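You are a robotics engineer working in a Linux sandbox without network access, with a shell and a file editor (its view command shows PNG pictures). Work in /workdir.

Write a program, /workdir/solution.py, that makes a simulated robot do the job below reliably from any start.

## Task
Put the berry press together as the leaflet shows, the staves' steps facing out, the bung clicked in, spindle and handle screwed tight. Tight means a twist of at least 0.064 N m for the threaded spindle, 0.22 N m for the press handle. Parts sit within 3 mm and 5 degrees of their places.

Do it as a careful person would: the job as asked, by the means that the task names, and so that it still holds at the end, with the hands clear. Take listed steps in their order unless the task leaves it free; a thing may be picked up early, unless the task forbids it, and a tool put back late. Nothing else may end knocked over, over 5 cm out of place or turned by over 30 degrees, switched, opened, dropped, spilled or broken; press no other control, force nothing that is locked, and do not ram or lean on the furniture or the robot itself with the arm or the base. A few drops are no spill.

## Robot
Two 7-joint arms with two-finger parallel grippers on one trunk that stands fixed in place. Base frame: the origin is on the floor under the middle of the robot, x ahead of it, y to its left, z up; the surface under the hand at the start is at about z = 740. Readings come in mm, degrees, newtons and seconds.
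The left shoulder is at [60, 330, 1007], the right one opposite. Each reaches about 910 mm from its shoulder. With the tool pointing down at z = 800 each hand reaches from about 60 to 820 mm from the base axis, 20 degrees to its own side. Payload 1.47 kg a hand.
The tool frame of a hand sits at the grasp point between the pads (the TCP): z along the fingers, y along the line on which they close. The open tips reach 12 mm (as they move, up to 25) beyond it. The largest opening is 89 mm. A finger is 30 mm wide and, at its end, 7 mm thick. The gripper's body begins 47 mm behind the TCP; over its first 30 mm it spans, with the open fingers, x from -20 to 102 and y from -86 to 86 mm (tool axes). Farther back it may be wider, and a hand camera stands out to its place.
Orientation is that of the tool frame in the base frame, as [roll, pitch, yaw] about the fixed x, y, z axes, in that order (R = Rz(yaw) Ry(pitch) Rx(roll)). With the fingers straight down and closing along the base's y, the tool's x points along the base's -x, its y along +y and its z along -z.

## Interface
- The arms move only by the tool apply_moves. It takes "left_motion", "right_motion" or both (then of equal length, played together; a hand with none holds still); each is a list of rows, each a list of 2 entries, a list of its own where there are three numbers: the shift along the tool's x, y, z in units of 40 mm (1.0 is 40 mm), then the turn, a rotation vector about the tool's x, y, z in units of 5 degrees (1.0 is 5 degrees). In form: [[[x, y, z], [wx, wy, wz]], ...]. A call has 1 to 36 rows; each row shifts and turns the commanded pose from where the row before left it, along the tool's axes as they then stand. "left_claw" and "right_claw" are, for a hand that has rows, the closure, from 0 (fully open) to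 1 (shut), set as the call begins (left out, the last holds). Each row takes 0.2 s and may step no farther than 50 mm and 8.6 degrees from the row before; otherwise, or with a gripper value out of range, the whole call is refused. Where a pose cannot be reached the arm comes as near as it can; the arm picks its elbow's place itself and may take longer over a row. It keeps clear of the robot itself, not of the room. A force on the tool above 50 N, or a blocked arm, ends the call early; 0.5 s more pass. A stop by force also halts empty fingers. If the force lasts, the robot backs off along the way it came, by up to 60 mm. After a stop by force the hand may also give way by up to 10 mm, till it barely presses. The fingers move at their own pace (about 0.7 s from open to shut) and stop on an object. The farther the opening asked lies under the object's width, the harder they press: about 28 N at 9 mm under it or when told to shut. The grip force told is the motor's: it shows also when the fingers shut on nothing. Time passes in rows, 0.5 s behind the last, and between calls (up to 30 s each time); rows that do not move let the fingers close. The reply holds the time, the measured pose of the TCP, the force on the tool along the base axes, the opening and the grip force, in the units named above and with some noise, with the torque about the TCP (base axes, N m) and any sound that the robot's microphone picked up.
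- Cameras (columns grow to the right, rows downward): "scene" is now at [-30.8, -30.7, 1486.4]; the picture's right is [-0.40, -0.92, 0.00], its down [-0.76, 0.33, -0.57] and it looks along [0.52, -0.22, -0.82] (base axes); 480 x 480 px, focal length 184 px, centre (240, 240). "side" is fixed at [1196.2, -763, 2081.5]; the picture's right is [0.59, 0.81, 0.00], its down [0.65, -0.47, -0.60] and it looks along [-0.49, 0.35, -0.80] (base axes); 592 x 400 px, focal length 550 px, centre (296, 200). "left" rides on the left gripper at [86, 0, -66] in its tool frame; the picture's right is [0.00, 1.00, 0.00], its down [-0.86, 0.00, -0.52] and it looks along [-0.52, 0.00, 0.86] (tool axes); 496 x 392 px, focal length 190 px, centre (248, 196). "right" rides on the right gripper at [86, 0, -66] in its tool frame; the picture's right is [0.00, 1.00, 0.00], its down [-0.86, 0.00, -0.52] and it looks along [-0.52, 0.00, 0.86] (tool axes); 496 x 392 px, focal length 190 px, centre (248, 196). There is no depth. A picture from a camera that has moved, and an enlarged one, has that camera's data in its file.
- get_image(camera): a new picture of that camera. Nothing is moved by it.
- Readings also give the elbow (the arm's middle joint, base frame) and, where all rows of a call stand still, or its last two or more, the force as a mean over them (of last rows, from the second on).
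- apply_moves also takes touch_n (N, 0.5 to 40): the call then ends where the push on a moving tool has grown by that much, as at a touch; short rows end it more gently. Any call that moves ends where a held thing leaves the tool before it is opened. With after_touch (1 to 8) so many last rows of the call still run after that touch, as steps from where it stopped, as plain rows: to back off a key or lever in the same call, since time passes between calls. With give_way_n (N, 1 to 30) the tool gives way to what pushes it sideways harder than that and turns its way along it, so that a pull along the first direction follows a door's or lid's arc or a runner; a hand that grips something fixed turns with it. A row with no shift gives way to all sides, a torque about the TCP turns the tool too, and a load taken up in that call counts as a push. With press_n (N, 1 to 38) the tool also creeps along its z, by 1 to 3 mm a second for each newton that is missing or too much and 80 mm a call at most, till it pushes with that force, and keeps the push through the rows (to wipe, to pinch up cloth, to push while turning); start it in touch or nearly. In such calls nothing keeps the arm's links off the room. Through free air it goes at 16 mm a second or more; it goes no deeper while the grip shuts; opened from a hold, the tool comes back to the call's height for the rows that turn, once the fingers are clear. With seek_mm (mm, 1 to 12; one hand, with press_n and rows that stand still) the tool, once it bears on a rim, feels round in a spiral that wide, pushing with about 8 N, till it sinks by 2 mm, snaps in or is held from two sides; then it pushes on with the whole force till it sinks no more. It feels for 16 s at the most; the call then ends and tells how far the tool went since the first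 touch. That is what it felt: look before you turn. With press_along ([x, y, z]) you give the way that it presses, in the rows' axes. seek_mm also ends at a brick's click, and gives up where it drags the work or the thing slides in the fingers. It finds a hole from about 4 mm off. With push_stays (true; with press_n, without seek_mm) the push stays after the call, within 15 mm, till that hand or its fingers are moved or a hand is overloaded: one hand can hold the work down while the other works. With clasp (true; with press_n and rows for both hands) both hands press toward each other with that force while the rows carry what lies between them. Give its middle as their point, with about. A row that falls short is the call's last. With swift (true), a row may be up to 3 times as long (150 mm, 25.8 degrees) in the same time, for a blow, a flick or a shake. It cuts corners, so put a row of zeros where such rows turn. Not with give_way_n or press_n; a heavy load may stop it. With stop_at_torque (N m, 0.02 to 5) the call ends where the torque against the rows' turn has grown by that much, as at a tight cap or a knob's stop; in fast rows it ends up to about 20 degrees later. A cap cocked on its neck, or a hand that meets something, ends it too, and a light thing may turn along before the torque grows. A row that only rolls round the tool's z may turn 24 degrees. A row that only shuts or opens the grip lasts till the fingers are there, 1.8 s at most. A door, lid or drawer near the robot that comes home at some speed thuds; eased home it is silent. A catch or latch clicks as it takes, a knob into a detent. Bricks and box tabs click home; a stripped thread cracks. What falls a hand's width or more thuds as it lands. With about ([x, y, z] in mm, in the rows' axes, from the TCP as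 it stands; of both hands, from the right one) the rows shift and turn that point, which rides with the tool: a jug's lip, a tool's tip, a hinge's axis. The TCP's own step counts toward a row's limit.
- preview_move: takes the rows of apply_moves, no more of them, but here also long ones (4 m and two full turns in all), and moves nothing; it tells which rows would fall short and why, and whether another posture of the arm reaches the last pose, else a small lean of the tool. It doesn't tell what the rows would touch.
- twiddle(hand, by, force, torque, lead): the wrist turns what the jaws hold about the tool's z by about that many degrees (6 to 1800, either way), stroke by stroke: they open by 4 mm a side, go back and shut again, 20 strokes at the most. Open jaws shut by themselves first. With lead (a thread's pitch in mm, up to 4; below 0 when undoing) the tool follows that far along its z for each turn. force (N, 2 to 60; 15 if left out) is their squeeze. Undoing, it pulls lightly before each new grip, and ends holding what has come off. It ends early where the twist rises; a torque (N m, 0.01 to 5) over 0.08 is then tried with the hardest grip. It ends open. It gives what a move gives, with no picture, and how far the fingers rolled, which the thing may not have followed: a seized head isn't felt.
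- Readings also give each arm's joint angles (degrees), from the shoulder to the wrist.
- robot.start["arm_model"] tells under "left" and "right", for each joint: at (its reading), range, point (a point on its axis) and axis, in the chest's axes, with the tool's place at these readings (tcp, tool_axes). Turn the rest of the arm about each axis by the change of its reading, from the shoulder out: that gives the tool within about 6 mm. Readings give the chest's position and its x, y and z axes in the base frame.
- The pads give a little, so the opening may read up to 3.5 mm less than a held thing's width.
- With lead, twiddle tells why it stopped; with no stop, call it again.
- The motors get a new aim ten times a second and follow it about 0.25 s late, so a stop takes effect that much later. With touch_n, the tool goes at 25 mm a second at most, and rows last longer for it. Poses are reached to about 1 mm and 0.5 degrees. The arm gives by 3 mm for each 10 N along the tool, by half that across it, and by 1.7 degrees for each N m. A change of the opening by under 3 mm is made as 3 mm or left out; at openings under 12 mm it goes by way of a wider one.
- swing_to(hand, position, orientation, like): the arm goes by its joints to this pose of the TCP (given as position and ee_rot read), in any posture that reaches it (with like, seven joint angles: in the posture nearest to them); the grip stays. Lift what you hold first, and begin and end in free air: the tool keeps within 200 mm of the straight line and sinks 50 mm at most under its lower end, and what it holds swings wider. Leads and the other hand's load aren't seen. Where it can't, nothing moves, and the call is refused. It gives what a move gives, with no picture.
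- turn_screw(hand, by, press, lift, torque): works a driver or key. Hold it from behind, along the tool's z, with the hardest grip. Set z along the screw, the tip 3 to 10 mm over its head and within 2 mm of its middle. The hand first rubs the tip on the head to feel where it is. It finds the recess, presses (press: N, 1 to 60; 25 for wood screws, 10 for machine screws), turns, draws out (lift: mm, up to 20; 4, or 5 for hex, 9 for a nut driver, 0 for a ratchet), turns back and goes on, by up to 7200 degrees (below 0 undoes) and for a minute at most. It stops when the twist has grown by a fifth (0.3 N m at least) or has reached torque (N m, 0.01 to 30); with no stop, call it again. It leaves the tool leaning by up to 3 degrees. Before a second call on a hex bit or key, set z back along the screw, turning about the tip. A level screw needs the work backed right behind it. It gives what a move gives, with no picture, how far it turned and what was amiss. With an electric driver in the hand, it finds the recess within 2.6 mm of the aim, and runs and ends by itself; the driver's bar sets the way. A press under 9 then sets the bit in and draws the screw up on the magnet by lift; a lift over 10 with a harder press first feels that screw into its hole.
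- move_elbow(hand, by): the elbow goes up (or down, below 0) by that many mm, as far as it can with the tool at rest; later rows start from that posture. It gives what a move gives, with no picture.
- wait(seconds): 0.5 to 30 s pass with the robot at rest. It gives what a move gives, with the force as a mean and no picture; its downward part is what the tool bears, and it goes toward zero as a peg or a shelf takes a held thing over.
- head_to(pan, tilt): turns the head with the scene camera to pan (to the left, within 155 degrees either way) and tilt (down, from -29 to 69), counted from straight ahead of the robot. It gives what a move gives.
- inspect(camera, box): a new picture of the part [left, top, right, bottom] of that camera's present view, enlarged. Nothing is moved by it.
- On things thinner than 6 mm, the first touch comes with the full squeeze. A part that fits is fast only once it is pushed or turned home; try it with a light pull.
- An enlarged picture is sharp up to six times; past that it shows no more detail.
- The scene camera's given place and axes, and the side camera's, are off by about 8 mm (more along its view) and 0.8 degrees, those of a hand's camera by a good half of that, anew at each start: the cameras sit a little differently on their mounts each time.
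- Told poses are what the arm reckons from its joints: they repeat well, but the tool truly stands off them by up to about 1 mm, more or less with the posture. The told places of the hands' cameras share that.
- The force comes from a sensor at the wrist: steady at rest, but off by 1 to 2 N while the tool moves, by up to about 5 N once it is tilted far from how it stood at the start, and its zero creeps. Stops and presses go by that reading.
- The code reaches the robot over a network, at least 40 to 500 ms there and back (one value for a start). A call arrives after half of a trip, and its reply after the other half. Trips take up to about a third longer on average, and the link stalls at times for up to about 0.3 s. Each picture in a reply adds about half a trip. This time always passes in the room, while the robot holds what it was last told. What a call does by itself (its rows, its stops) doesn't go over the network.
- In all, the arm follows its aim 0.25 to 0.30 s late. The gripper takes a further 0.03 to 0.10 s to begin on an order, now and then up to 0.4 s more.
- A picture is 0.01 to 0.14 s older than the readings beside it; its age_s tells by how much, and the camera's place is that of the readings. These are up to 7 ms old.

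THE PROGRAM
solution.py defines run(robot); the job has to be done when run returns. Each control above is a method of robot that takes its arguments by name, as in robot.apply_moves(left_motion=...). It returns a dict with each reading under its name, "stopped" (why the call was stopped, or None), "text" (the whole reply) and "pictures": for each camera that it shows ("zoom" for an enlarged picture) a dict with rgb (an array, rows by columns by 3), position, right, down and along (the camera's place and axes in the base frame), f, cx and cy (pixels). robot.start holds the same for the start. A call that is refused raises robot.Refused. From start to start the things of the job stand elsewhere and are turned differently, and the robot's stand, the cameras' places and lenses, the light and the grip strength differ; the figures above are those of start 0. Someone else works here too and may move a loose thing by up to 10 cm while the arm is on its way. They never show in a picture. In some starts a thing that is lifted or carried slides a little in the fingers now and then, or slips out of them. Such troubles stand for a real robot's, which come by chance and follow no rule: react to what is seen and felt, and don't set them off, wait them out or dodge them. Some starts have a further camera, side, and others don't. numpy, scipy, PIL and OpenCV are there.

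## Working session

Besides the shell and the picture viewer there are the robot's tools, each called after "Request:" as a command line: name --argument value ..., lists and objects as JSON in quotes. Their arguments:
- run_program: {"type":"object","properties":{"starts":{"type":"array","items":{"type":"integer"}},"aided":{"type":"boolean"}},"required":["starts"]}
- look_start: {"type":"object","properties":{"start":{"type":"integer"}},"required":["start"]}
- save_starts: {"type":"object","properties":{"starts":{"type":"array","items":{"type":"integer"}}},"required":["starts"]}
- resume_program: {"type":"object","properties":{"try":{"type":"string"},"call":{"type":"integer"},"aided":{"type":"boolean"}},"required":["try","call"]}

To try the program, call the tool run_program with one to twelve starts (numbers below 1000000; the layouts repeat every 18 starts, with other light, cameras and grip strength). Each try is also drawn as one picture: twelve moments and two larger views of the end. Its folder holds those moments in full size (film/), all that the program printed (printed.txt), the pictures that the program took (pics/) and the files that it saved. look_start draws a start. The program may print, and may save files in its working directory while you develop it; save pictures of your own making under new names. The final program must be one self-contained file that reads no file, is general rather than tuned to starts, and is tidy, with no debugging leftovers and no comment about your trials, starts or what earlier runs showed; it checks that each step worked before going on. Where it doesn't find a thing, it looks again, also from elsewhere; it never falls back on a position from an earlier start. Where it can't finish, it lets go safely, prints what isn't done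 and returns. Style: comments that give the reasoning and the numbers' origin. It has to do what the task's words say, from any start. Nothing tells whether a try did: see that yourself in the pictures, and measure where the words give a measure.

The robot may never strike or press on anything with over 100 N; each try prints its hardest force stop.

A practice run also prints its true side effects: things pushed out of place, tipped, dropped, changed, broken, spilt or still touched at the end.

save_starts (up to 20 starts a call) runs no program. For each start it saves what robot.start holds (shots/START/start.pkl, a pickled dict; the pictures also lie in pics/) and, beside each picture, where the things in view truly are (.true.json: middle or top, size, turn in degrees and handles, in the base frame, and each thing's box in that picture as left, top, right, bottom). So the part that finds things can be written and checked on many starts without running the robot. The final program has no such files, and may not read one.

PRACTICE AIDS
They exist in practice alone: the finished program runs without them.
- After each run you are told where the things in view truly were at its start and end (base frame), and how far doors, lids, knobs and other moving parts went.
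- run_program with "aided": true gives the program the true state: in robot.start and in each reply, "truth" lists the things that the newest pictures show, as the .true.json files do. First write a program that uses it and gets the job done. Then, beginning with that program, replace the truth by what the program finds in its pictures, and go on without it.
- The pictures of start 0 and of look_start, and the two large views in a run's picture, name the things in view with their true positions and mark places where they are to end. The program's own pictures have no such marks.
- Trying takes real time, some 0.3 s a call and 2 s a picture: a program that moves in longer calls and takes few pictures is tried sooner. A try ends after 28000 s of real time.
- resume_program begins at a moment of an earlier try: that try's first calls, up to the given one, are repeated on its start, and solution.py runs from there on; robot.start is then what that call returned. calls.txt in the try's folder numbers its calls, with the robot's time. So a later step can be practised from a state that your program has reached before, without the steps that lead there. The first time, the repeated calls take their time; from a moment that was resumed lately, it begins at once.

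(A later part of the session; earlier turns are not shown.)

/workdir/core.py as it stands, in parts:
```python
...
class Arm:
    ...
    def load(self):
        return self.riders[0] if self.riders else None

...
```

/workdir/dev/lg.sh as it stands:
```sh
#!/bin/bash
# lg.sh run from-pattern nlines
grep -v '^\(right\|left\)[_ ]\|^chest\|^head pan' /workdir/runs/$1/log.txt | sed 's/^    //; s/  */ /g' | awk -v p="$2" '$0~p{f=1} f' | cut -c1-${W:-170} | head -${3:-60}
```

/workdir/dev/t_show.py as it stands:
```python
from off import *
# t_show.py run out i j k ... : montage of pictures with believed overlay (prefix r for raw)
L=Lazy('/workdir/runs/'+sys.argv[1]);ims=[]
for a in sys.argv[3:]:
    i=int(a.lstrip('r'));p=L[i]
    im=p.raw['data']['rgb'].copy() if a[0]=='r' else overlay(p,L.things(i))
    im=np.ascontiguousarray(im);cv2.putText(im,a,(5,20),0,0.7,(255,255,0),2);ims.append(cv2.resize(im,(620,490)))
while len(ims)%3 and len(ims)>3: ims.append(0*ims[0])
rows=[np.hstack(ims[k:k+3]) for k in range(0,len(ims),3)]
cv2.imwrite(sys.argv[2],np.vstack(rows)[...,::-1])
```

```bash
cd /workdir; for s in 229 238 230 237; do echo "######## $s"; W=150 dev/lg.sh 032_start$s '===== the bung' 400 | awk '/===== the plate/{exit} 1' | grep -v "no preview\|swung\|lookalike\|view\|mount\| fallen" | head -42; done
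```

```text
######## 229
[17] ===== the bung 53.6
[17] pick bung [553.14 -46.38 748.55] right grip 8 cost 5.55 27.12 [596. 6.08 770.1 ] yaw [-2.62 14.77 0. ] 160.15
[18] sight 0.7 [ 1.01 -0.16 0. ] 0.39
[18] gripped 15.2 [-1.5 -0.1 -0.2] [0.42 0.53]
[18] lifted bung [-0.2 0.2 -0.2] [-1.7 0.1 -0.4] None
[18] deliver [596. 6.08 770.1 ] 27.12 [-15. 0. 0.] 237.91
[18] INJECT fly bung [567.79 -28.72 884.99]
[18] lost 0.0 [573.3 -22.2 986.3] dth: 0.0
Setback in fitting the bung: the bung has slipped out of the fingers.
[30] find bung [0.0, 0.66] [735.1 132.71 748.55] [-0.73 -0.68 0. ] [-0. -0. -1.]
Setback in fitting the bung: there is no way to get the bung to its seat.
Setback in fitting the bung: there is no way to get the bung to its seat.
[59] find bung [0.38, 0.32, 0.22, 0.48, 0.31, 0.38, 0.31, 0.39, 0.39, 0.34, 0.32, 0.43] [490.92 28.3 861.19] [ 0. -0.27 0.96] [ 0.2 -0.94 -0.27]
[59] pick bung [490.92 28.3 861.19] right grip 0 cost 0.01 0.53 direct yaw [15.78 0.07 0. ] 182.78
[60] sight 0.31 [ 4.31 -3.6 0. ] 0.0
Setback in fitting the bung: the bung is not where it was.
[77] find bung [0.46, 0.31, 0.25, 0.41, 0.21, 0.29, 0.4, 0.46, 0.45, 0.46, 0.38, 0.49] [727.53 124.35 758.63] [ 0.02 -0.15 0.99] [ 1. -0.04 -0.03]
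[77] pick bung [727.53 124.35 758.63] left grip 5 cost 3.74 11.09 [601.33 -34.1 783.52] yaw [-25.35 -6.3 -0. ] 298.61
[84] sight 0.28 [-1.63 3.56 0. ] 0.0
Setback in fitting the bung: the bung is not where it was.
[101] find bung [0.47, 0.34, 0.27, 0.31, 0.23, 0.32, 0.25, 0.4, 0.5, 0.3, 0.29, 0.44] [ 461.28 -256.76 796.36] [ 0.74 -0.04 0.67] [ 0.67 -0.08 -0.74]
[101] pick bung [ 461.28 -256.76 796.36] right grip 0 cost 0.14 0.53 direct yaw [ 2.61 47.64 0. ] 164.95
[102] sight 0.44 [4.42 3.5 0. ] 0.0
[102] gripped 0.0 [-4.4 -1.8 -0.2] [0.61 0.5 ]
Setback in fitting the bung: the fingers did not get the bung.
[119] find bung [0.42, 0.38, 0.28, 0.32, 0.35, 0.4, 0.22, 0.41, 0.27, 0.36, 0.3, 0.42] [719.96 115.22 757.3 ] [-0.36 -0.56 0.75] [-0.39 -0.64 -0.66]
[119] pick bung [719.96 115.22 757.3 ] left grip 5 cost 2.5 11.19 [601.33 -34.1 783.52] yaw [ -0.94 -20.31 -0. ] 280.11
[120] sight 0.19 [2.36 3.43 0. ] 0.0
Setback in fitting the bung: the bung is not where it was.
SKIPPED fitting the bung did not succeed
######## 238
[17] ===== the bung 57.0
[17] pick bung [289.76 31.47 758. ] right grip 0 cost 0.02 0.51 direct yaw [-0. 0. 0.] 175.35
[18] sight 0.37 [-1.46 2.24 0. ] 0.0
Setback in fitting the bung: the bung is not where it was.
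[35] find bung [0.58, 0.71, 0.71] [289.66 32.98 748.73] [-0.92 -0.39 -0.01] [ 0.02 -0.02 -1. ]
[35] pick bung [289.66 32.98 748.73] left grip 5 cost 2.4 10.73 [325.9 150.67 783.52] yaw [ 20.67 -51.62 0. ] 259.54
[42] sight 0.67 [-0.5 -0.51 0. ] 0.45
[42] gripped 15.8 [ 0. -0.1 0.2] [0.79 0.13]
[42] lifted bung [-0.1 -0.1 -0.2] [-0.1 -0.2 0. ] None
[42] deliver [325.9 150.67 783.52] 10.73 [ 9.06 33.81 0. ] 199.0
[42] lost 0.0 [324.5 148. 919. ] .0]
heard: thud, thud, thud, thud
stopped in row 17 (left hand): the held thing left the tool; the commanded pose is now the measured one
Setback in fitting the bung: the bung has slipped out of the fingers.
[59] find bung [0.32, 0.4, 0.19, 0.38, 0.12, 0.32, 0.27, 0.27] [353.84 28.41 748.55] [-1. -0.01 0. ] [-0. -0. -1.]
Setback in fitting the bung: there is no way to get the bung to its seat.
[76] find bung [0.41, 0.22, 0.19, 0.33, 0.35, 0.26, 0.24, 0.25] [ 494.9 -405.21 758. ] [0. 0. 1.] [1. 0. 0.]
[76] pick bung [ 494.9 -405.21 758. ] right grip 0 cost 0.13 0.51 direct yaw [0. 0. 0.] 175.1
[77] sight 0.27 [3.29 3.8 0. ] 0.0
Setback in fitting the bung: the bung is not where it was.
[94] find bung [0.4, 0.29, 0.23, 0.42, 0.29, 0.26, 0.23, 0.33] [235.4 190.57 748.96] [ 0.88 -0.17 0.44] [-0.44 0.03 0.9 ]
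[94] pick bung [235.4 190.57 748.96] right grip 5 cost 2.45 10.81 [295.7 173.84 783.52] yaw [-1.36 29.96 0. ] 270.79
[94] short 4.17 0.18 [27.0, 39.6, 45.6, 83.5, 0.2, 79.6, -92.4] []
[95] sight 0.45 [-5.85 -9.52 3.55] 16.21
Setback in fitting the bung: the bung lies otherwise than it seemed.
[95] pick bung [230.98 183.54 749.72] right grip 5 cost 2.53 10.81 [295.7 173.84 783.52] yaw [-9.99 38.18 0. ] 285.49
[96] sight 0.45 [0.3 7.01 0.62] 4.31
Setback in fitting the bung: the bung lies otherwise than it seemed.
[96] pick bung [231.4 190.17 749.62] right grip 5 cost 2.68 10.81 [295.7 173.84 783.52] yaw [-1.13 40.58 0. ] 290.91
[97] sight 0.48 [-1.42 10.33 2.28] 11.14
Setback in fitting the bung: the bung lies otherwise than it seemed.
[97] pick bung [230.46 198.85 749.03] right grip 5 cost 2.53 10.81 [295.7 173.84 783.52] yaw [-4.14 49.96 0. ] 286.76
[98] sight 0.49 [ 1.06 14.31 0. ] 0.1
Setback in fitting the bung: the bung lies otherwise than it seemed.
[98] pick bung [231.54 213.13 749.03] right grip 5 cost 3.24 10.81 [295.7 173.84 783.52] yaw [ 5.56 50.08 0. ] 294.95
[99] sight 0.48 [-0.11 -0.72 0. ] 0.08
[99] gripped 0.0 [ 0.4 -0.1 0. ] [0.51 0.27]
Setback in fitting the bung: the fingers did not get the bung.
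[116] find bung [0.33, 0.36, 0.23, 0.45, 0.47, 0.23, 0.3, 0.31] [ 236.89 -132.48 750.7 ] [-0.99 0.01 0.17] [-0.17 -0.04 -0.98]
[116] pick bung [ 236.89 -132.48 750.7 ] left grip 5 cost 2.32 10.74 [ 300.67 -123.9 783.52] yaw [ 7.26 -45.66 0. ] 243.49
Setback in fitting the bung: the left arm fell short of its aim.
[116] pick bung [ 236.89 -132.48 750.7 ] left grip 5 cost 2.4 10.74 [ 300.67 -123.9 783.52] yaw [-11.79 -45.75 -0. ] 260.57
######## 230
[17] ===== the bung 60.2
[17] pick bung [375.75 125.11 748.55] right grip 11 cost 2.39 23.58 [418. 146. 766.82] yaw [-0. 0. 0.] 139.46
[18] sight 0.69 [0.21 2.54 0. ] 1.97
[18] gripped 0.0 [ 0. -0.2 0.2] [0.57 0.23]
Setback in fitting the bung: the fingers did not get the bung.
[35] find bung [0.5, 0.58, 0.55, 0.34, 0.32, 0.22, 0.32, 0.29, 0.48, 0.31] [385.52 53.17 748.55] [0.85 0.53 0. ] [ 0. 0. -1.]
[35] pick bung [385.52 53.17 748.55] left grip 6 cost 5.58 23.67 [ 258. -174. 766.82] yaw [ 0. -0. 0.] 72.19
[42] sight 0.75 [-2.13 -0.3 0. ] 0.02
[42] gripped 16.1 [ 0.1 0.5 -0.3] [0.41 0.27]
[42] lifted bung [ 0. -0.1 -0.1] [ 0.1 0.4 -0.4] None
[42] deliver [ 258. -174. 766.82] 23.67 [0. 0. 0.] 188.55
[42] INJECT fly bung [362.8 14.75 883.93]
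[42] lost 0.0 [342.6 -22.3 981.9] : 88.3
Setback in fitting the bung: the bung has slipped out of the fingers.
[59] find bung [0.6, 0.52, 0.51, 0.22, 0.55, 0.37, 0.41, 0.38, 0.2, 0.33, 0.35] [258.28 22.16 748.55] [-0.97 -0.23 -0. ] [-0. -0. 1.]
[59] pick bung [258.28 22.16 748.55] left grip 5 cost 2.37 11.27 [363.43 -88.57 783.52] yaw [ 12.66 -53.52 0. ] 254.37
[60] sight 0.72 [-0.79 1.82 0. ] 0.1
[60] gripped 16.1 [ 0. 0.6 -0.2] [0.84 0.49]
[60] lifted bung [ 0.2 -0.2 -0.1] [ 0.2 0.4 -0.3] None
[60] deliver [363.43 -88.57 783.52] 11.27 [ 24.75 -24.75 0. ] 99.06
[61] held 0.67 [ 0. -0.16 -0.56] [-0. 0. -0.] [0.67, 0.45, 0.32, 0.54, 0.65]
[61] set down -0.06 [0. 0.2 0.2]
[61] pick bung [378. -74. 758.] right grip 0 cost 0.03 0.53 direct yaw [-0. 0. 0.] 186.16
[62] sight 0.61 [ 2.22 -0.12 0. ] 0.0
[62] gripped 16.1 [0.4 0.1 0.2] [0.29 0.33]
[62] lifted bung [-0.1 0. -0.4] [ 0.3 0.1 -0.2] None
[62] deliver seat 0.53 [-0. 0. 0.] 172.53
[63] held 0.61 [-0.35 -1.77 0.62] [ 0. -2.44 0. ] [0.57, 0.3, 0.29, 0.61, 0.36]
[64] press 0.88 [ 455.49 -201.96 740. ] -0.1
[65] press 0.82 [ 455.34 -201.56 740. ] -0.06
[65] insert [0. 0.] -1.79 [0.1 0. 1.8] [0.19 0.08]
[66] seated bung 0.75 -1.67 2.82 [ 0.41 -1.84 0.01]
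[66] top -0.7 [ 0.2 -0.1 0.8]
[66] click 10 [ 373.2 -201.5 822. ] [-2.1 -0.7 10.6] []
[66] click 18 [ 372.6 -201.4 820.7] [-4. -1.3 16.7] ['snap']
######## 237
[17] ===== the bung 49.0
[17] pick bung [ 348.39 -223.72 748.55] left grip 5 cost 2.22 11.08 [ 346.16 -212.3 783.52] yaw [-18.5 -51.8 -0. ] 224.48
[24] sight 0.73 [ 0.06 -1.21 0. ] 2.63
[24] gripped 15.5 [ 0.2 -0.1 -0.5] [0.51 0.12]
[24] lifted bung [0. 0.4 0. ] [ 0.2 0.3 -0.5] None
[24] deliver [ 346.16 -212.3 783.52] 11.08 [ 17.5 -30.31 0. ] 92.18
[25] held 0.66 [-0. 0.94 1.2 ] [-0. -0. -0.] [0.66, 0.45, 0.36, 0.63, 0.61]
[25] set down 0.58 [-0.4 0.1 0.3]
[25] pick bung [ 364. -202. 758.] right grip 0 cost 0.04 0.51 direct yaw [-0. 0. 0.] 187.17
[25] short 4.07 0.41 [-10.5, -34.8, -19.2, 127.1, -10.9, 86.4, -75.3] []
[26] sight 0.59 [-0.81 0.16 0. ] 0.0
[26] gripped 15.8 [ 0. -0.4 0.3] [0.49 0.14]
[26] lifted bung [ 0. 0.4 -0.3] [0. 0. 0.] None
[26] deliver seat 0.51 [-0. 0. 0.] 182.44
[27] held 0.56 [ 0. 0.34 -2.84] [-0. 0. 0.] [0.56, 0.18, 0.2, 0.55, 0.4]
[28] press 0.87 [ 505.04 -250.07 740. ] -0.09
[29] press 0.85 [ 505.54 -250.11 740. ] -0.07
[29] insert [0. 0.] 4.08 [-0.1 0.1 0.2] [0.37 0.68]
[29] insert [1.4 0. ] 4.88 [-0.3 0.2 0.2] [ 1.87 -0.42]
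[29] insert [0.7 1.2] 4.68 [0. 0.1 0.1] [0.87 1.58]
[29] insert [-0.7 1.2] 5.18 [-0.3 -0.3 0.1] [-0.53 1.98]
[29] insert [-1.4 0. ] 5.18 [0. 0.2 0. ] [-0.93 0.28]
[29] insert [-0.7 -1.2] 5.08 [-0.1 0.3 0.1] [-0.03 -1.22]
[29] insert [ 0.7 -1.2] 4.98 [-0.1 -0.1 -0.1] [ 0.77 -1.02]
[29] insert [2.8 0. ] 5.18 [ 0. -0.1 0.8] [ 3.27 -0.22]
[29] insert [2.3 1.6] 4.78 [-0.2 0. 0.2] [2.17 1.48]
[29] insert [0.9 2.7] 5.18 [0. 0. 0.1] [1.17 3.18]
[29] insert [-0.9 2.7] 5.28 [-0.4 -0.2 0.7] [-0.83 2.48]
[29] insert [-2.3 1.6] 6.28 [ 0.1 -0.1 0.1] [-2.43 1.98]
[29] insert [-2.8 0. ] 5.98 [0.1 0.1 0.6] [-2.63 0.28]
[29] insert [-2.3 -1.6] 5.98 [0.3 0.2 0.5] [-2.43 -1.82]
[29] insert [-0.9 -2.7] 5.78 [0.1 0. 0.1] [-0.63 -2.02]
[29] insert [ 0.9 -2.7] 4.88 [ 0.3 -0.1 0.4] [ 0.87 -3.02]
[29] insert [ 2.3 -1.6] 4.98 [0.1 0.1 0.3] [ 1.97 -1.52]
Setback in fitting the bung: the bung would not enter its seat.
[41] deliver seat 1.28 [0. 0. 0.] 167.43
[42] held 0.64 [-0.75 -0.03 1.87] [-0. -7.98 0. ] [0.47, 0.24, 0.25, 0.64, 0.4]
[43] press 0.85 [ 504.65 -250.12 740. ] -0.08
[44] press 0.82 [ 505.15 -250.18 740. ] -0.05
[44] insert [0. 0.] -0.01 [0.6 0.1 0.3] [0.35 0.3 ]
[45] seated bung 0.72 1.6 0.82 [-0.01 -2.08 -0. ]
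[45] top -0.5 [-0.2 0.2 1.1]
```

```bash
cd /workdir/dev; python3 t_show.py 032_start228 /tmp/a.png r51 r52 r53 r54 r55 r86; python3 t_show.py 032_start234 /tmp/b.png r33 r34 r35 r36 r37 r38;  python3 t_show.py 032_start229 /tmp/c.png r43 r44 r45 r46 r47 r84
```

```text
(no output)
```

View /tmp/a.png

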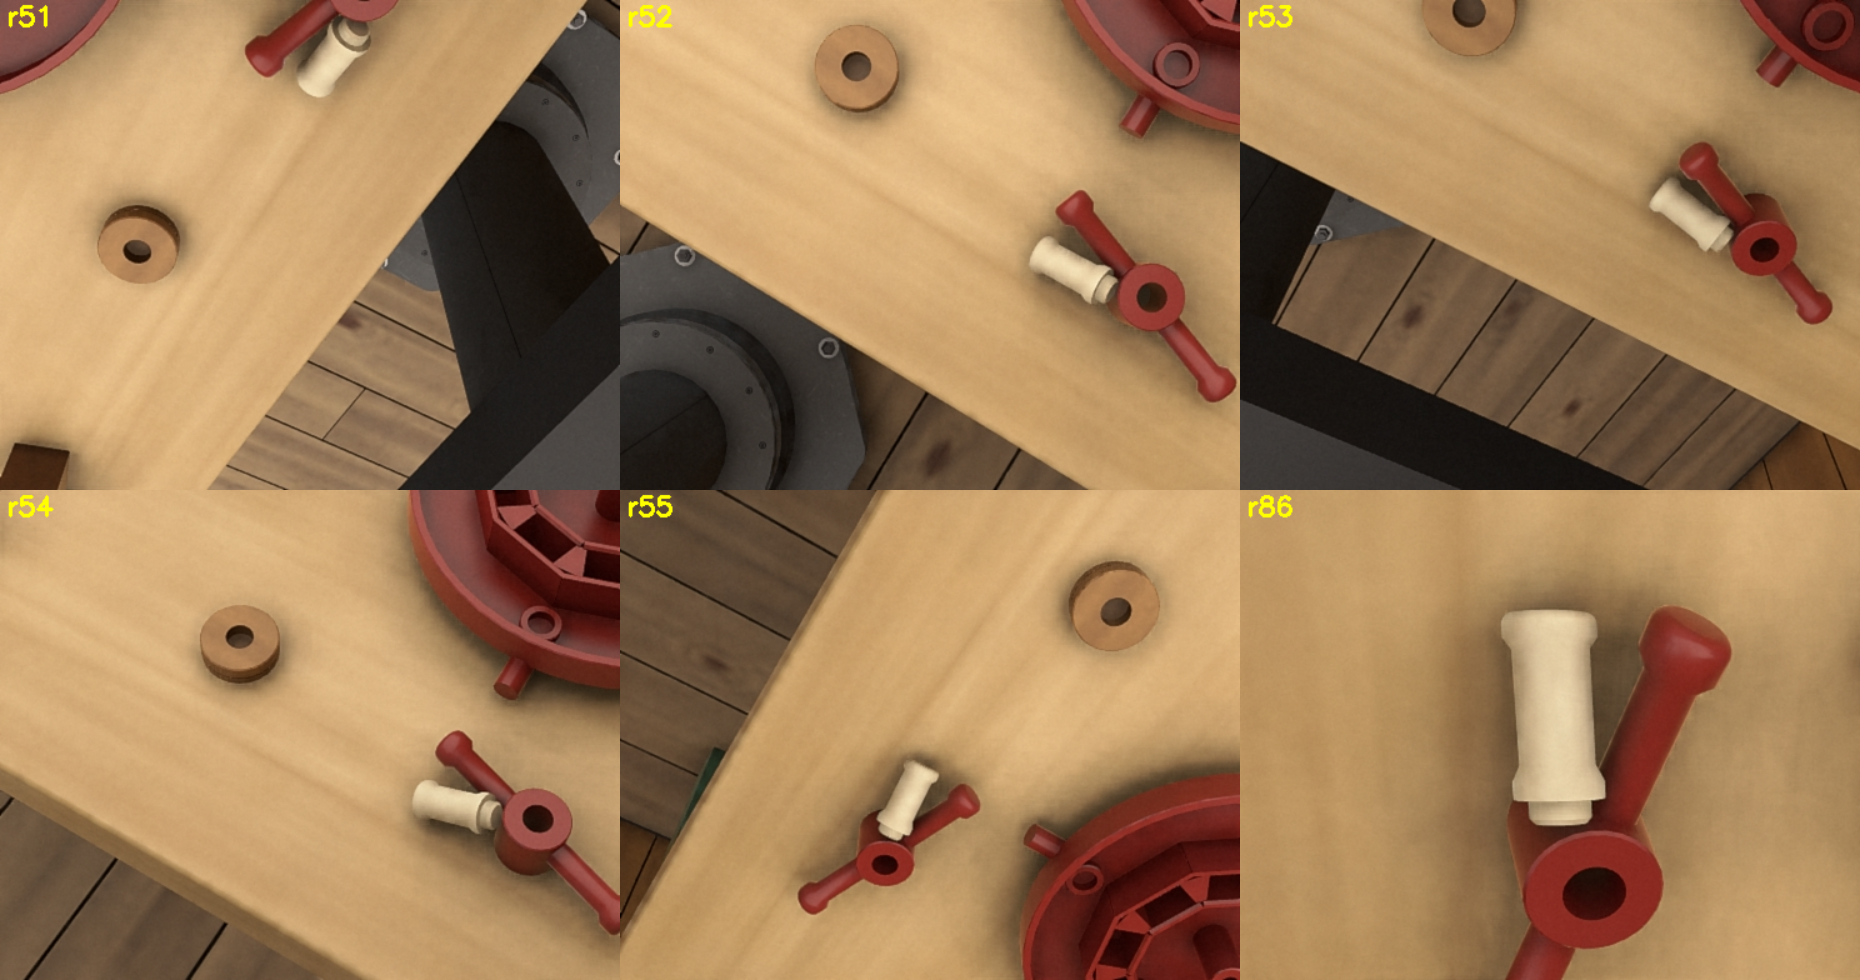

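View /tmp/b.png

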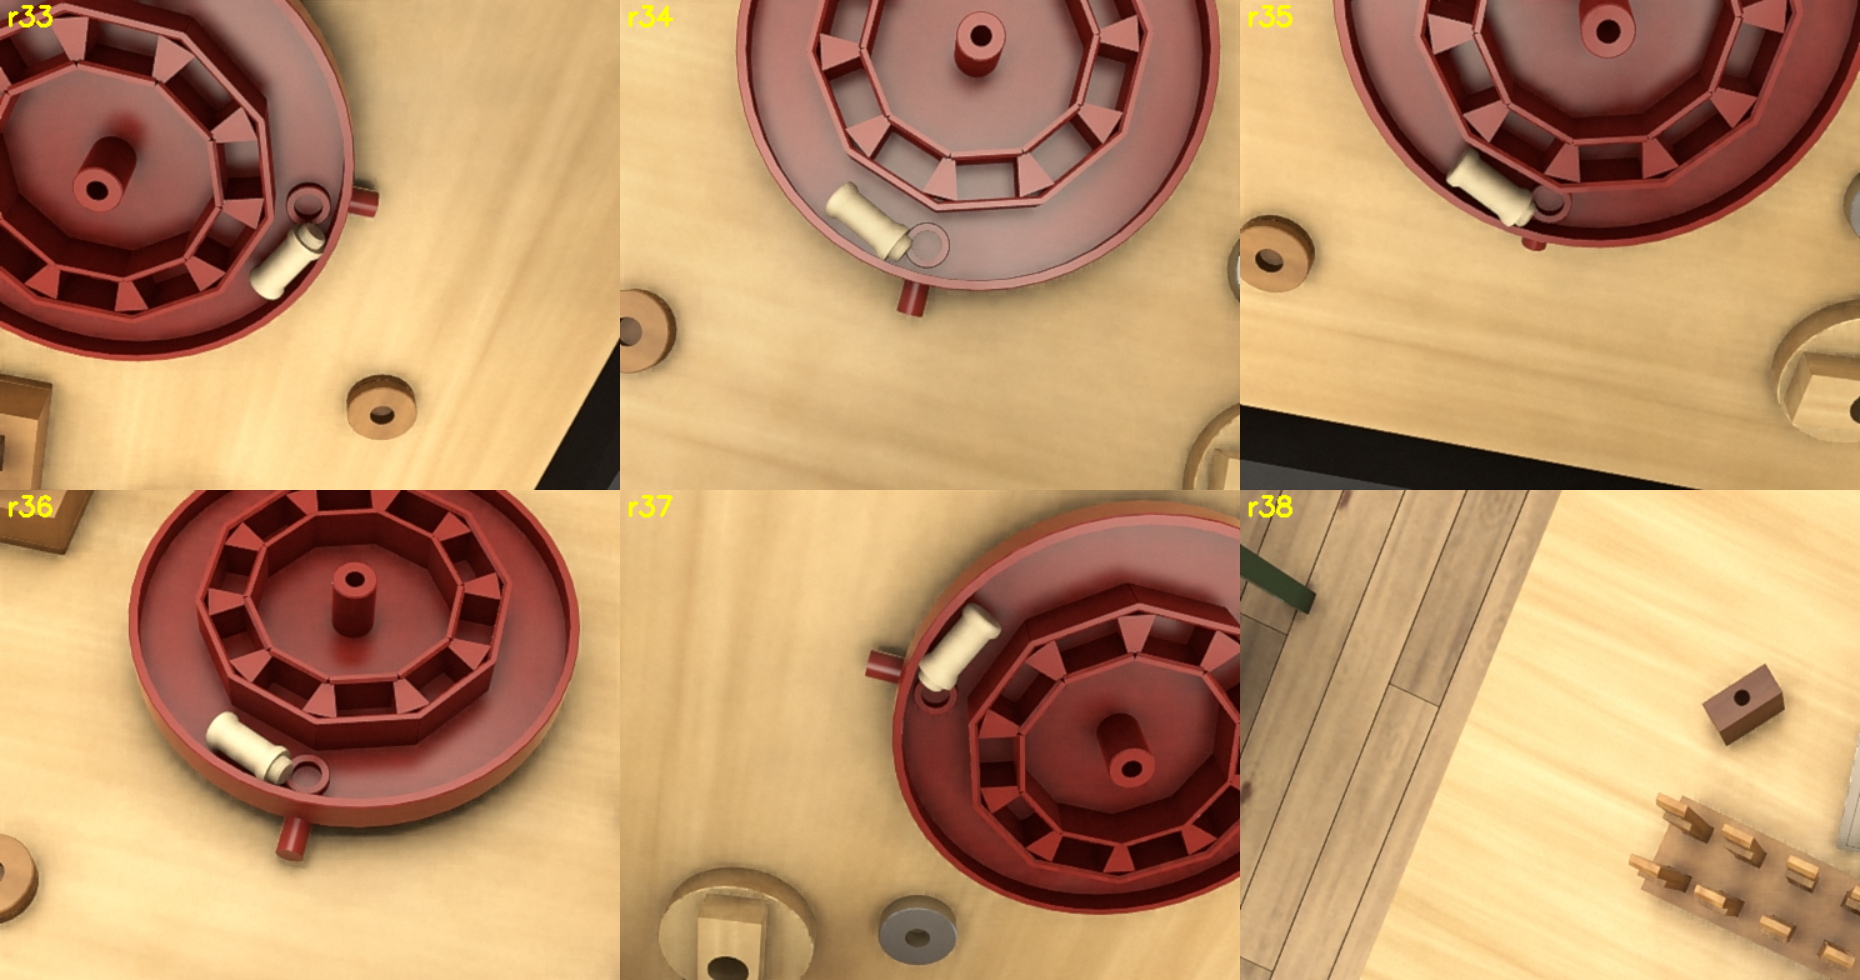

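View /tmp/c.png

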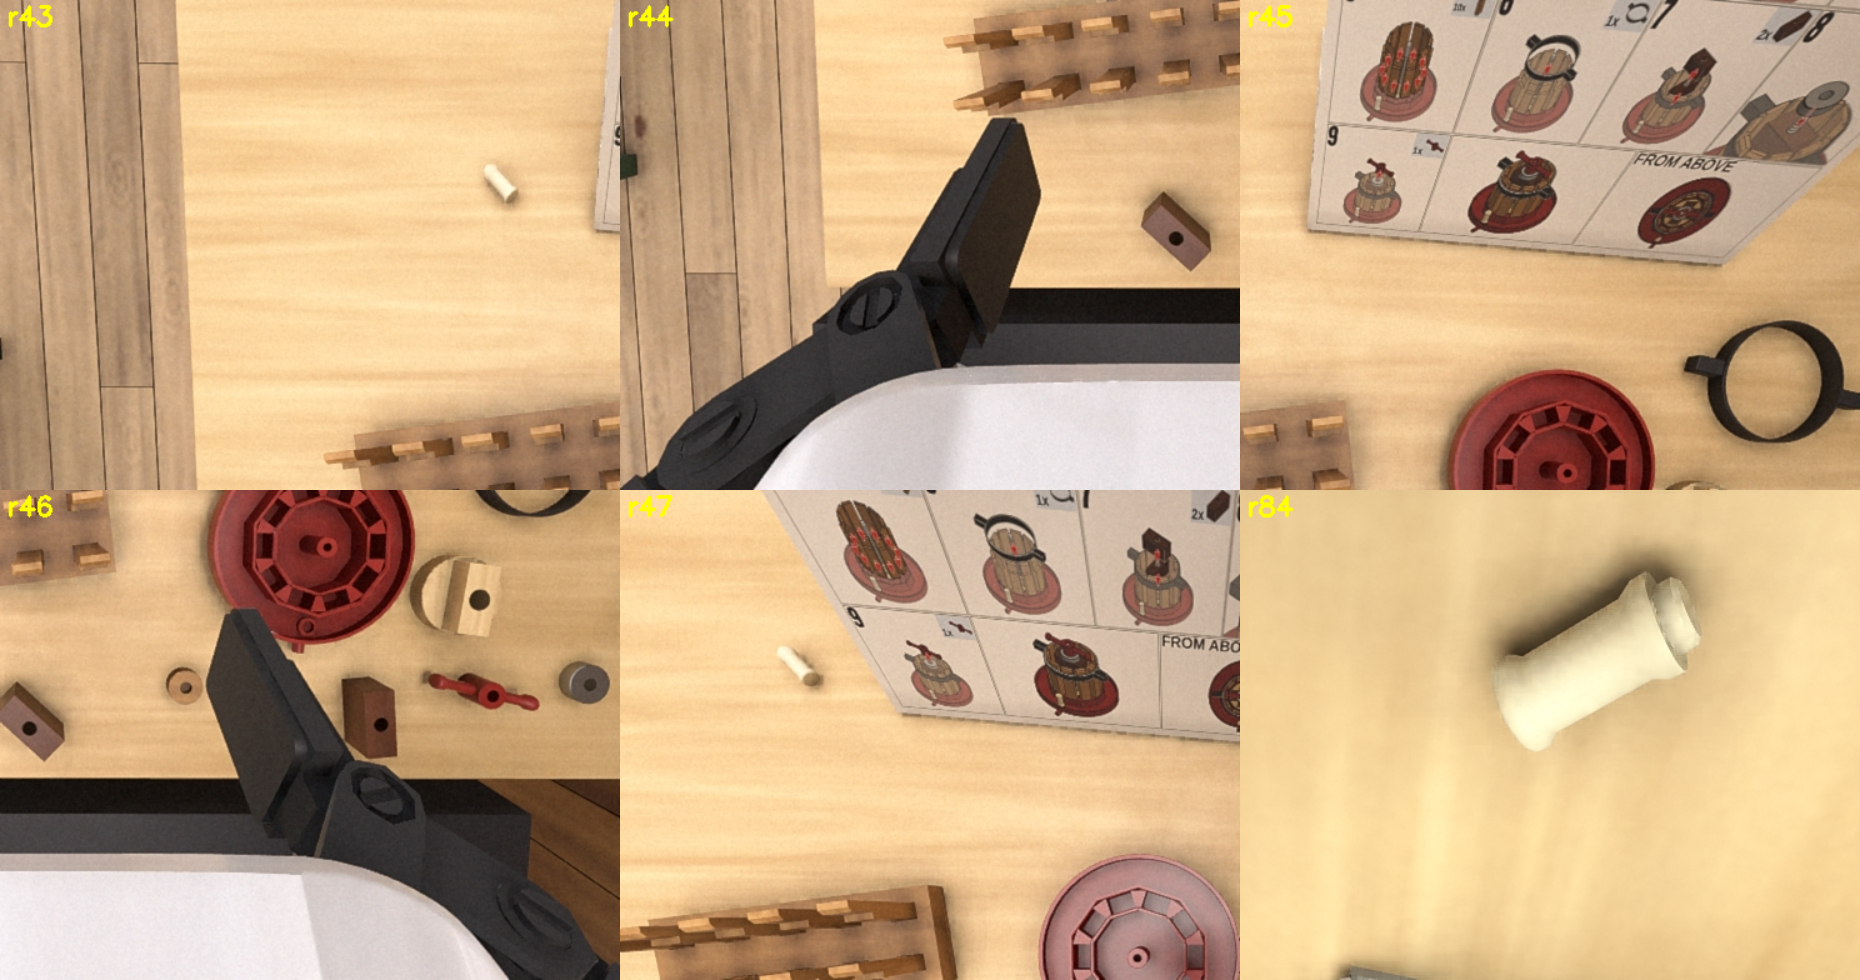

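```bash
cd /workdir; for s in 236 237 230 238 235 229; do echo "######## $s"; grep -v '^\(right\|left\)[_ ]\|^chest\|^head pan' runs/032_start$s/log.txt | sed 's/^    //; s/  */ /g' > /tmp/l.txt; n=$(grep -n "no way" /tmp/l.txt | grep -v bung | head -1 | cut -d: -f1); sed -n "$((n-14)),$((n+1))p" /tmp/l.txt | grep -v "no preview\|swung\|lookalike\|view\|mount" | cut -c1-200 | tail -8; done
```

```text
######## 236
[144] lifted block [ 0. -0.1 -0.4] [-0.5 -0.4 -0.4] None
[144] deliver seat 3.07 [0. 0. 0.] 170.83
[144] INJECT fly block [473.59 -64.64 928.88]
[144] lost 0.0 [ 505.9 -138.4 1044.7] 2.9
Setback in fitting the lower block: the block has slipped out of the fingers.
[156] find block [0.0, 0.76] [ 477.95 -114.19 754.85] [ 0.98 -0.2 0. ] [0.2 0.98 0. ]
Setback in fitting the lower block: there is no way to get the block to its seat.
[168] pick block [616.97 260.93 756.9 ] left grip 0 cost 0.1 13.78 [436. 38. 780.02] yaw [0. 0. 0.] 160.98
######## 237
[128] gripped 30.0 [-0.4 0.3 0.4] [0.47 0.23]
[128] lifted block [ 0.2 -0.1 -0.4] [-0.2 0.2 0. ] None
[128] INJECT pick block [315.55 2.08 857.18]
[128] lost 0.0 [315.5 2. 972.4] th: 0.0
Setback in fitting the lower block: the block has slipped out of the fingers.
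[140] find block [0.0, 0.79] [284.13 23.99 754.85] [ 0.82 -0.57 0. ] [0.57 0.82 0. ]
Setback in fitting the lower block: there is no way to get the block to its seat.
[152] pick block [452.1 83.36 756.9 ] right grip 5 cost 2.39 3.04 direct yaw [-0. -0. -0.] 257.82
######## 230
[84] fallen [ 415.94 -108.75 740. ] 0.16 [ 459.33 -183.01 810.26] [-0.05 -0.96 -0.26] -4.31
[84] fallen [ 607.94 -300.75 740. ] 0.28 [ 659.46 -253.33 780.81] [-0.93 -0.1 -0.36] 3.57
[84] fallen [ 223.94 -492.75 740. ] 0.32 [ 246.62 -408.65 778.21] [-0.83 -0.01 0.56] -4.7
[84] fallen [ 223.94 -108.75 740. ] 0.57 [ 224.03 -108.41 770.07] [ 0.83 -0. -0.56] -6.81
[84] fallen [ 607.94 -492.75 740. ] 0.33 [ 526.65 -408.6 781.79] [-0.11 -0.85 -0.52] 0.52
[84] fallen [ 607.94 -108.75 740. ] 0.24 [625.15 -81.96 773.94] [-0.96 0.09 -0.28] -4.56
[84] find plate [0.31, 0.29, 0.56, 0.58, 0.38, 0.16, 0.28, 0.32, 0.57, 0.33, 0.24] [ 399.31 -304.96 778.77] [-0.32 -0.47 0.82] [ 0.94 -0.26 0.22]
Setback in fitting the plate: there is no way to get the plate to its seat.
######## 238
[159] fallen [305.84 153.46 892.59] 0.18 [253.19 182.59 755.99] [ 0.26 0.55 -0.79] -3.47
[159] fallen [305.84 153.46 740. ] 0.44 [225.31 188.33 757.38] [-0.88 -0.04 0.48] 3.48
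[159] fallen [305.84 -38.54 740. ] 0.29 [ 263.7 -124.72 755.2 ] [-0.21 -0.75 -0.63] -2.82
[159] fallen [497.84 153.46 740. ] 0.24 [505.72 242.06 753.68] [ 0.05 0.87 -0.49] -2.6
[159] fallen [497.84 -38.54 740. ] 0.21 [ 494.24 -103.68 788.86] [ 0.84 -0.35 0.41] -4.44
[159] fallen [497.84 345.46 740. ] 0.36 [505.97 281.52 753.85] [-0.1 -0.76 0.64] -20.52
[159] find bung [0.44, 0.27, 0.18, 0.44, 0.29, 0.24, 0.21, 0.36] [257.92 201.79 758. ] [0. 0. 1.] [0.99 0.1 0. ]
Setback in fitting the plate: there is no way to get the plate to its seat.
######## 235
[175] fallen [423.68 -13.79 740. ] 0.55 [434.24 -20.26 787.21] [ 0.03 0.9 -0.43] -3.56
[175] fallen [ 615.68 -205.79 740. ] 0.38 [ 653.13 -244.93 789.88] [ 0.27 0.03 -0.96] -3.31
[175] fallen [ 231.68 -397.79 740. ] 0.55 [ 203.78 -395.03 765.15] [-0.33 0.82 -0.46] -5.08
[175] fallen [231.68 -13.79 740. ] 0.5 [247.61 -97.48 785.62] [-0.5 -0.52 -0.69] 3.25
[175] fallen [ 615.68 -397.79 740. ] 0.3 [ 534.93 -475.97 793.13] [ 0.09 -0.77 -0.64] -2.97
[175] fallen [615.68 -13.79 740. ] 0.42 [ 684.17 -112.78 743.68] [-0.21 -0.98 -0.08] -7.71
[175] find stave [0.48, -0.16, -0.16, -0.16, 0.1, 0.06, 0.07, 0.25, 0.34, 0.53, 0.53, 0.4, 0.55, 0.38, 0.55, 0.5, 0.3, 0.42] [ 203.78 -395.03 765.15] [-0.33 0.82 -0.46] [-0.47 -0.57 -0.67]
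Setback in fitting stave 9: there is no way to get the stave to its seat.
######## 229
[177] fallen [ 381.54 -213.3 740. ] 0.51 [ 466.86 -214.54 882.4 ] [-0.15 0.39 0.91] -1.29
[177] fallen [381.54 170.7 740. ] 0.29 [435.98 159.54 833.94] [-0.22 0.17 0.96] -4.58
[177] fallen [ 765.54 -213.3 740. ] 0.47 [ 682.96 -236.25 758.55] [-0.12 0.89 0.43] 5.08
[177] fallen [765.54 170.7 740. ] 0.27 [715.16 123.02 757.58] [-0.32 0.2 0.92] -1.14
[177] find bung [0.46, 0.33, 0.29, 0.42, 0.33, 0.41, 0.32, 0.49, 0.51, 0.29, 0.47, 0.27] [ 466.86 -214.54 883.69] [-0.15 0.39 0.91] [-0.2 0.89 -0.41]
[182] fallen [603.33 -44.02 925.72] 0.71 [654.23 -3.44 752.89] [ 0.79 -0.62 -0.01] -0.89
[182] find stave [0.5, 0.08, -0.01, -0.03, 0.43, 0.71] [654.23 -3.44 753.77] [ 0.79 -0.62 -0.01] [ 0.43 0.55 -0.72]
Setback in fitting stave 3: there is no way to get the stave to its seat.
```

```bash
cd /workdir; grep -v '^\(right\|left\)[_ ]\|^chest\|^head pan' runs/032_start239/log.txt | sed 's/^    //; s/  */ /g' | grep -n "left\|swing\|swung\|Setback" | cut -c1-260 | head -40
```

```text
1:[-1] swung [-3.2, -35.9, -23.8, 126.3, -13.6, 87.4, -72.1] None
2:[-1] swung [22.0, -45.6, -37.9, 125.1, -25.9, 93.3, -58.1] None
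27:[17] pick bung [465.3 -6.18 748.55] left grip 5 cost 2.08 10.53 [356.3 -81.84 783.52] yaw [-44.7 -32.04 -0. ] 164.57
40:[24] no preview False left [-94.0, -26.7, 111.3, 147.7, -52.3, -56.0, 40.0] [356.3 -81.84 918.52] [30.31 17.5 0. ] 174.27 ['left hand would fall short: row 11, 12, 13, 14, 17, 18, 19 (row 11: joint 6 at its end (1 is at the shoulder); short by 4.0 mm and 3.
41:[24] swing refused [-95.0, -5.5, 52.8, 101.1, -175.3, -82.2, 87.5]
42:[24] no preview True left [-95.0, -5.5, 52.8, 101.1, -175.3, -82.2, 87.5] [356.3 -81.84 918.52] [30.31 17.5 0. ] 174.27 ['left hand would fall short: row 9, 10, 11, 12, 13, 14 (row 9: joint 5, 6 at its end (1 is at the shoulder); short by 25.0 mm and 2.0 de
43:Setback in fitting the bung: the left arm fell short of its aim.
45:[24] no preview False left [-95.0, -5.5, 52.8, 101.1, -175.3, -82.2, 87.5] [365.9 250.67 918.52] [ 9.06 33.81 0. ] 179.54 ['left hand would fall short: row 6, 7, 8, 9, 10 (row 6: joint 5, 6 at its end (1 is at the shoulder); short by 5.0 mm and 1.0 degrees;
46:[24] swing refused [-99.3, -5.0, 58.0, 100.3, -176.1, -82.3, 87.8]
47:[24] no preview True left [-99.3, -5.0, 58.0, 100.3, -176.1, -82.3, 87.8] [365.9 250.67 918.52] [ 9.06 33.81 0. ] 179.54 ['left hand would fall short: row 6, 7, 8, 9, 10 (row 6: joint 5, 6 at its end (1 is at the shoulder); short by 6.0 mm and 1.0 degrees; 
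48:Setback in fitting the bung: the left arm fell short of its aim.
50:[24] no preview False left [-99.3, -5.0, 58.0, 100.3, -176.1, -82.3, 87.8] [376.3 118.16 918.52] [30.31 17.5 0. ] 153.81 ['left hand would fall short: row 8, 9, 10, 11 (row 8: joint 5, 6 at its end (1 is at the shoulder); short by 14.0 mm and 2.0 degrees; a
51:[24] swing refused [-99.4, -5.1, 57.5, 100.4, -175.5, -82.1, 87.2]
52:[24] no preview True left [-99.4, -5.1, 57.5, 100.4, -175.5, -82.1, 87.2] [376.3 118.16 918.52] [30.31 17.5 0. ] 153.81 ['left hand would fall short: row 8, 9, 10, 11 (row 8: joint 5, 6 at its end (1 is at the shoulder); short by 16.0 mm and 2.0 degrees; an
53:Setback in fitting the bung: the left arm fell short of its aim.
55:[24] no preview False left [-99.4, -5.1, 57.5, 100.4, -175.5, -82.1, 87.2] [366. 115.4 918.52] [35. -0. 0.] 125.04 ['left hand would fall short: row 10, 11 (row 10: joint 5, 6 at its end (1 is at the shoulder); short by 13.0 mm and 2.0 degrees; another post
56:[24] swing refused [-99.3, -5.0, 57.9, 100.3, -176.0, -82.3, 88.3]
57:[24] no preview True left [-99.3, -5.0, 57.9, 100.3, -176.0, -82.3, 88.3] [366. 115.4 918.52] [35. -0. 0.] 125.04 ['left hand would fall short: row 10, 11 (row 10: joint 5, 6 at its end (1 is at the shoulder); short by 12.0 mm and 2.0 degrees; another postu
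58:Setback in fitting the bung: the left arm fell short of its aim.
60:[24] no preview False left [-99.3, -5.0, 57.9, 100.3, -176.0, -82.3, 88.3] [383.84 146.3 918.52] [-17.5 30.31 0. ] 239.56 ['left hand would fall short: row 10, 11, 12, 13, 14, 15, 16 (row 10: joint 1, 6 at its end (1 is at the shoulder); short by 23.0 mm an
61:[24] swing refused [-99.3, -4.6, 57.6, 100.4, -175.7, -82.3, 87.4]
62:[24] no preview True left [-99.3, -4.6, 57.6, 100.4, -175.7, -82.3, 87.4] [383.84 146.3 918.52] [-17.5 30.31 0. ] 239.56 ['left hand would fall short: row 10, 11, 12, 13, 14, 15, 16 (row 10: joint 1, 6 at its end (1 is at the shoulder); short by 17.0 mm and
63:Setback in fitting the bung: the left arm fell short of its aim.
65:[24] no preview False left [-99.3, -4.6, 57.6, 100.4, -175.7, -82.3, 87.4] [386. -4.6 918.52] [35. -0. 0.] 135.75 ['left hand would fall short: row 10, 11, 12, 13 (row 10: joint 5, 6 at its end (1 is at the shoulder); short by 21.0 mm and 2.0 degrees; anoth
66:[24] swing refused [-99.1, -4.8, 58.0, 100.3, -176.2, -82.3, 88.5]
67:[24] no preview True left [-99.1, -4.8, 58.0, 100.3, -176.2, -82.3, 88.5] [386. -4.6 918.52] [35. -0. 0.] 135.75 ['left hand would fall short: row 10, 11, 12, 13 (row 10: joint 5, 6 at its end (1 is at the shoulder); short by 22.0 mm and 2.0 degrees; anothe
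68:Setback in fitting the bung: the left arm fell short of its aim.
73:[25] swung [-107.8, -8.1, 62.8, 101.0, -172.7, -82.2, 84.0] None
79:Setback in fitting the bung: the bung has slipped out of the fingers.
81:[38] swung [33.8, -52.7, -41.9, 124.2, -32.8, 98.5, -50.4] None
93:[43] swung [-103.5, -49.7, 40.7, 124.4, 29.9, 96.3, -121.0] None
124:Setback in fitting the spindle: the spindle has slipped out of the fingers.
```

```bash
cd /workdir; grep -n "swing" runs/032_start239/calls.txt | head -8 | cut -c1-400; sed -n 1,3p runs/032_start239/calls.txt | cut -c1-300; cat runs/032_start*/log.txt runs/026*/log.txt 2>/dev/null | grep -c "swing refused"; grep -c "swing refused" runs/0[23]*/log.txt | grep -v ":0"; cat runs/032_start*/log.txt | grep "swung" | awk '{print $7,$8}' | tr -d ',' | awk '$2<10' | head -30; python3 - <<'E'
import pickle
s=pickle.load(open('/workdir/shots/0/start.pkl','rb'))
print(s['arm_model']['left']); print(s['arm_model']['right'])
E
```

```text
5:5 7.4 s swing_to
8:8 13.6 s swing_to
119:119 171.7 s swing_to
159:159 221.0 s swing_to
178:178 258.3 s swing_to
1 0.8 s apply_moves
2 1.6 s apply_moves
3 1.6 s preview_move
6
runs/032_start239/log.txt:6
-175.5 -82.5
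-172.7 -82.2
{'at': [35.37, -8.98, 4.92, 112.7, 0.84, 76.13, -139.99], 'range': [[-175.0, 175.0], [-116.0, 118.0], [-175.0, 175.0], [-3.0, 181.0], [-175.0, 175.0], [-95.0, 178.0], [-175.0, 175.0]], 'point': [[60.0, 330.0, 0.0], [60.0, 330.0, 0.0], [22.7, 356.5, 289.4], [62.2, 322.9, 297.6], [330.3, 96.2, 291.4], [330.3, 96.2, 291.4], [388.6, 47.1, 194.6]], 'axis': [[0.0, 0.0, -1.0], [0.5789, 0.8154, 0.0], [0.1273, -0.0904, -0.9877], [0.6459, 0.7633, 0.0134], [-0.7436, 0.625, 0.2377], [0.6433, 0.7656, -0.0008], [-0.0011, 0.002, 1.0]], 'slides': [False, False, False, False, False, False, False], 'tcp': [388.8, 46.8, 44.8], 'tool_axes': [[-1.0, 0.0005, -0.0011], [0.0005, 1.0, -0.002], [0.0011, -0.002, -1.0]]}
{'at': [-60.89, -22.74, 47.41, 114.41, 16.73, 81.82, 161.74], 'range': [[-175.0, 175.0], [-116.0, 118.0], [-175.0, 175.0], [-3.0, 181.0], [-175.0, 175.0], [-95.0, 178.0], [-175.0, 175.0]], 'point': [[60.0, -330.0, 0.0], [60.0, -330.0, 0.0], [4.9, -231.1, 270.2], [54.6, -240.9, 284.0], [393.6, -329.2, 308.5], [393.6, -329.2, 308.5], [465.7, -352.9, 211.4]], 'axis': [[0.0, 0.0, 1.0], [0.8737, 0.4865, 0.0], [-0.188, 0.3377, 0.9223], [0.2609, 0.9225, -0.2846], [0.94, -0.3099, -0.1429], [0.3132, 0.9497, 0.0004], [-0.0004, 0.0005, -1.0]], 'slides': [False, False, False, False, False, False, False], 'tcp': [465.7, -352.9, 61.6], 'tool_axes': [[-1.0, -0.0001, 0.0004], [-0.0001, 1.0, 0.0005], [-0.0004, 0.0005, -1.0]]}
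```

```bash
cd /workdir; W=330 dev/lg.sh 032_start239 'pick bung' 16 | grep -v "view\|mount"; cat dev/mock.py | head -120
```

```text
[17] pick bung [465.3 -6.18 748.55] left grip 5 cost 2.08 10.53 [356.3 -81.84 783.52] yaw [-44.7 -32.04 -0. ] 164.57
[24] sight 0.71 [-0.9 -0.23 0. ] 1.2
[24] lookalike bung [0.71, 0.41]
[24] gripped 15.2 [-0.8 -1. 1. ] [0.95 0.46]
[24] lifted bung [-0.2 -1.1 -0.3] [-1. -2.1 0.7] None
[24] deliver [356.3 -81.84 783.52] 10.53 [30.31 17.5 0. ] 174.27
[24] swing refused [-95.0, -5.5, 52.8, 101.1, -175.3, -82.2, 87.5]
"""kinematic smoke test of the job flow (no vision, no physics)"""
from off import *
import os
class Refused(Exception): pass
class Pic:
    def __init__(s,arm): s.arm=arm;s.camera=arm.camera()
class Robot:
    Refused=Refused
    def __init__(s,n):
        s.start=pickle.load(open('/workdir/shots/%d/start.pkl'%n,'rb'));s.st={k:v for k,v in s.start.items() if k!='pictures'};s.calls=0;s.t=0;s.pull=0
    def apply_moves(s,**o):
        s.calls+=1;s.st['stopped']=None;s.st['text']=''
        for side in('left','right'):
            rows=o.get(side+'_motion')
            if not rows: continue
            assert len(rows)<=36
            arm=getattr(s.job,side);T=arm.tool
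            for a,b in rows:
                assert np.linalg.norm(a)*40<=50 and np.linalg.norm(b)*5<=8.6,(a,b)
                T=T@shift(*np.array(a)*40)@turn(*np.array(b)*5)
                if arm.strain(T)==np.inf and np.linalg.norm(arm.wrist(T))>648: print('   UNREACH',side,T[:3,3],arm.split(T))
                sp=s.job.planner(arm.load or s.job.part).spare(arm,T,arm.opening) if os.environ.get('C') else 0
                if sp<-1: print('   COLL',side,T[:3,3],sp)
            s.t+=0.5+0.2*len(rows)
            if o.get('touch_n') in (1.5,2.0,2.5): T=raised(T,{1.5:4,2.0:5,2.5:2}[o['touch_n']])
            s.st[side+'_position']=T[:3,3].tolist();s.st[side+'_ee_rot']=Rotation.from_matrix(T[:3,:3]).as_euler('xyz',degrees=True).tolist()
            j=list(s.st[side+'_joint angles']);j[6]=(arm.split(T)[1]-180)*arm.sign;s.st[side+'_joint angles']=j;s.st[side+'_elbow']=[0,0,2000]
            s.st[side+'_force']=[0,0,-5 if s.pull==1 else 0];s.pull-=1
            if 'stop_at_torque' in o: s.pull=1
            elif 'press_n' in o and o['press_n']>20: s.st['text']='heard: snap'
            c=o.get(side+'_claw')
            if c is not None:
                f=sys._getframe();g=None
                while f:
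                    if f.f_code.co_name=='pick': g=f.f_locals['grip']
                    f=f.f_back
                s.st[side+'_gripper_width']=g.width if c==1 and g else 88.8*(1-c)
        s.st['time']=s.t
        return dict(s.st)
    def preview_move(s,**o): s.calls+=1;return dict(text='every row is in reach')
    def move_elbow(s,**o): return dict(s.st)
    def swing_to(s,hand,**o):
        s.st[hand+'_joint angles']=list(o['like']);j=s.st[hand+'_joint angles'];arm=getattr(s.job,hand);j[6]=(arm.split(arm.tool)[1]-180)*arm.sign;return dict(s.st)
    def twiddle(s,**o):
        p=s.job.part;home=41.5 if p.kind is SPINDLE else 133.2
        s.st['right_position']=list(np.array(s.st['right_position'])-(0,0,p.local[2,3]-home))
        s.st['text']='stopped: the twist at the wrist rose to the torque asked for';return dict(s.st)
core.fit=lambda *a,**k:0.8
core.Arm.picture=lambda s,box=None:Pic(s)
core.Job.calibrate=lambda s,a:None
core.choose_lookalike=lambda *a:0.8
def bearings(job):
    K={k.name:k for k in (BASE,RACK,LEAFLET,HOLDER,STAND,BUNG,PLATE,SPINDLE,STAVE,HOOP,BLOCK,WASHER,HANDLE)}
    job.robot.job=job;job.right.calibrated=True;job.bearings=False
    for arm in job.left,job.right: arm.move(raised(arm.tool, HIGH - arm.tool[2, 3]))
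    job.things=[Thing(K[name],pose) for name,pose in pickle.load(open('/workdir/dev/det%d.pkl'%n,'rb'))[1]]
    job.base=job.things[0];b=job.base.pose[:2,3];job.area=(b+(-249,-643),(915,b[1]+643));job.base.pose[2,3]=740
    return True
core.Job.get_bearings=bearings
core.Job.see_from_above=lambda s,p,sp:p.pose
if not os.environ.get('V'): core.trace=lambda *a:None
for n in map(int,sys.argv[1:]):
    r=Robot(n);t0=time.time();core.run(r);print('start',n,'calls',r.calls,'time',round(r.t),'cpu',round(time.time()-t0))
```

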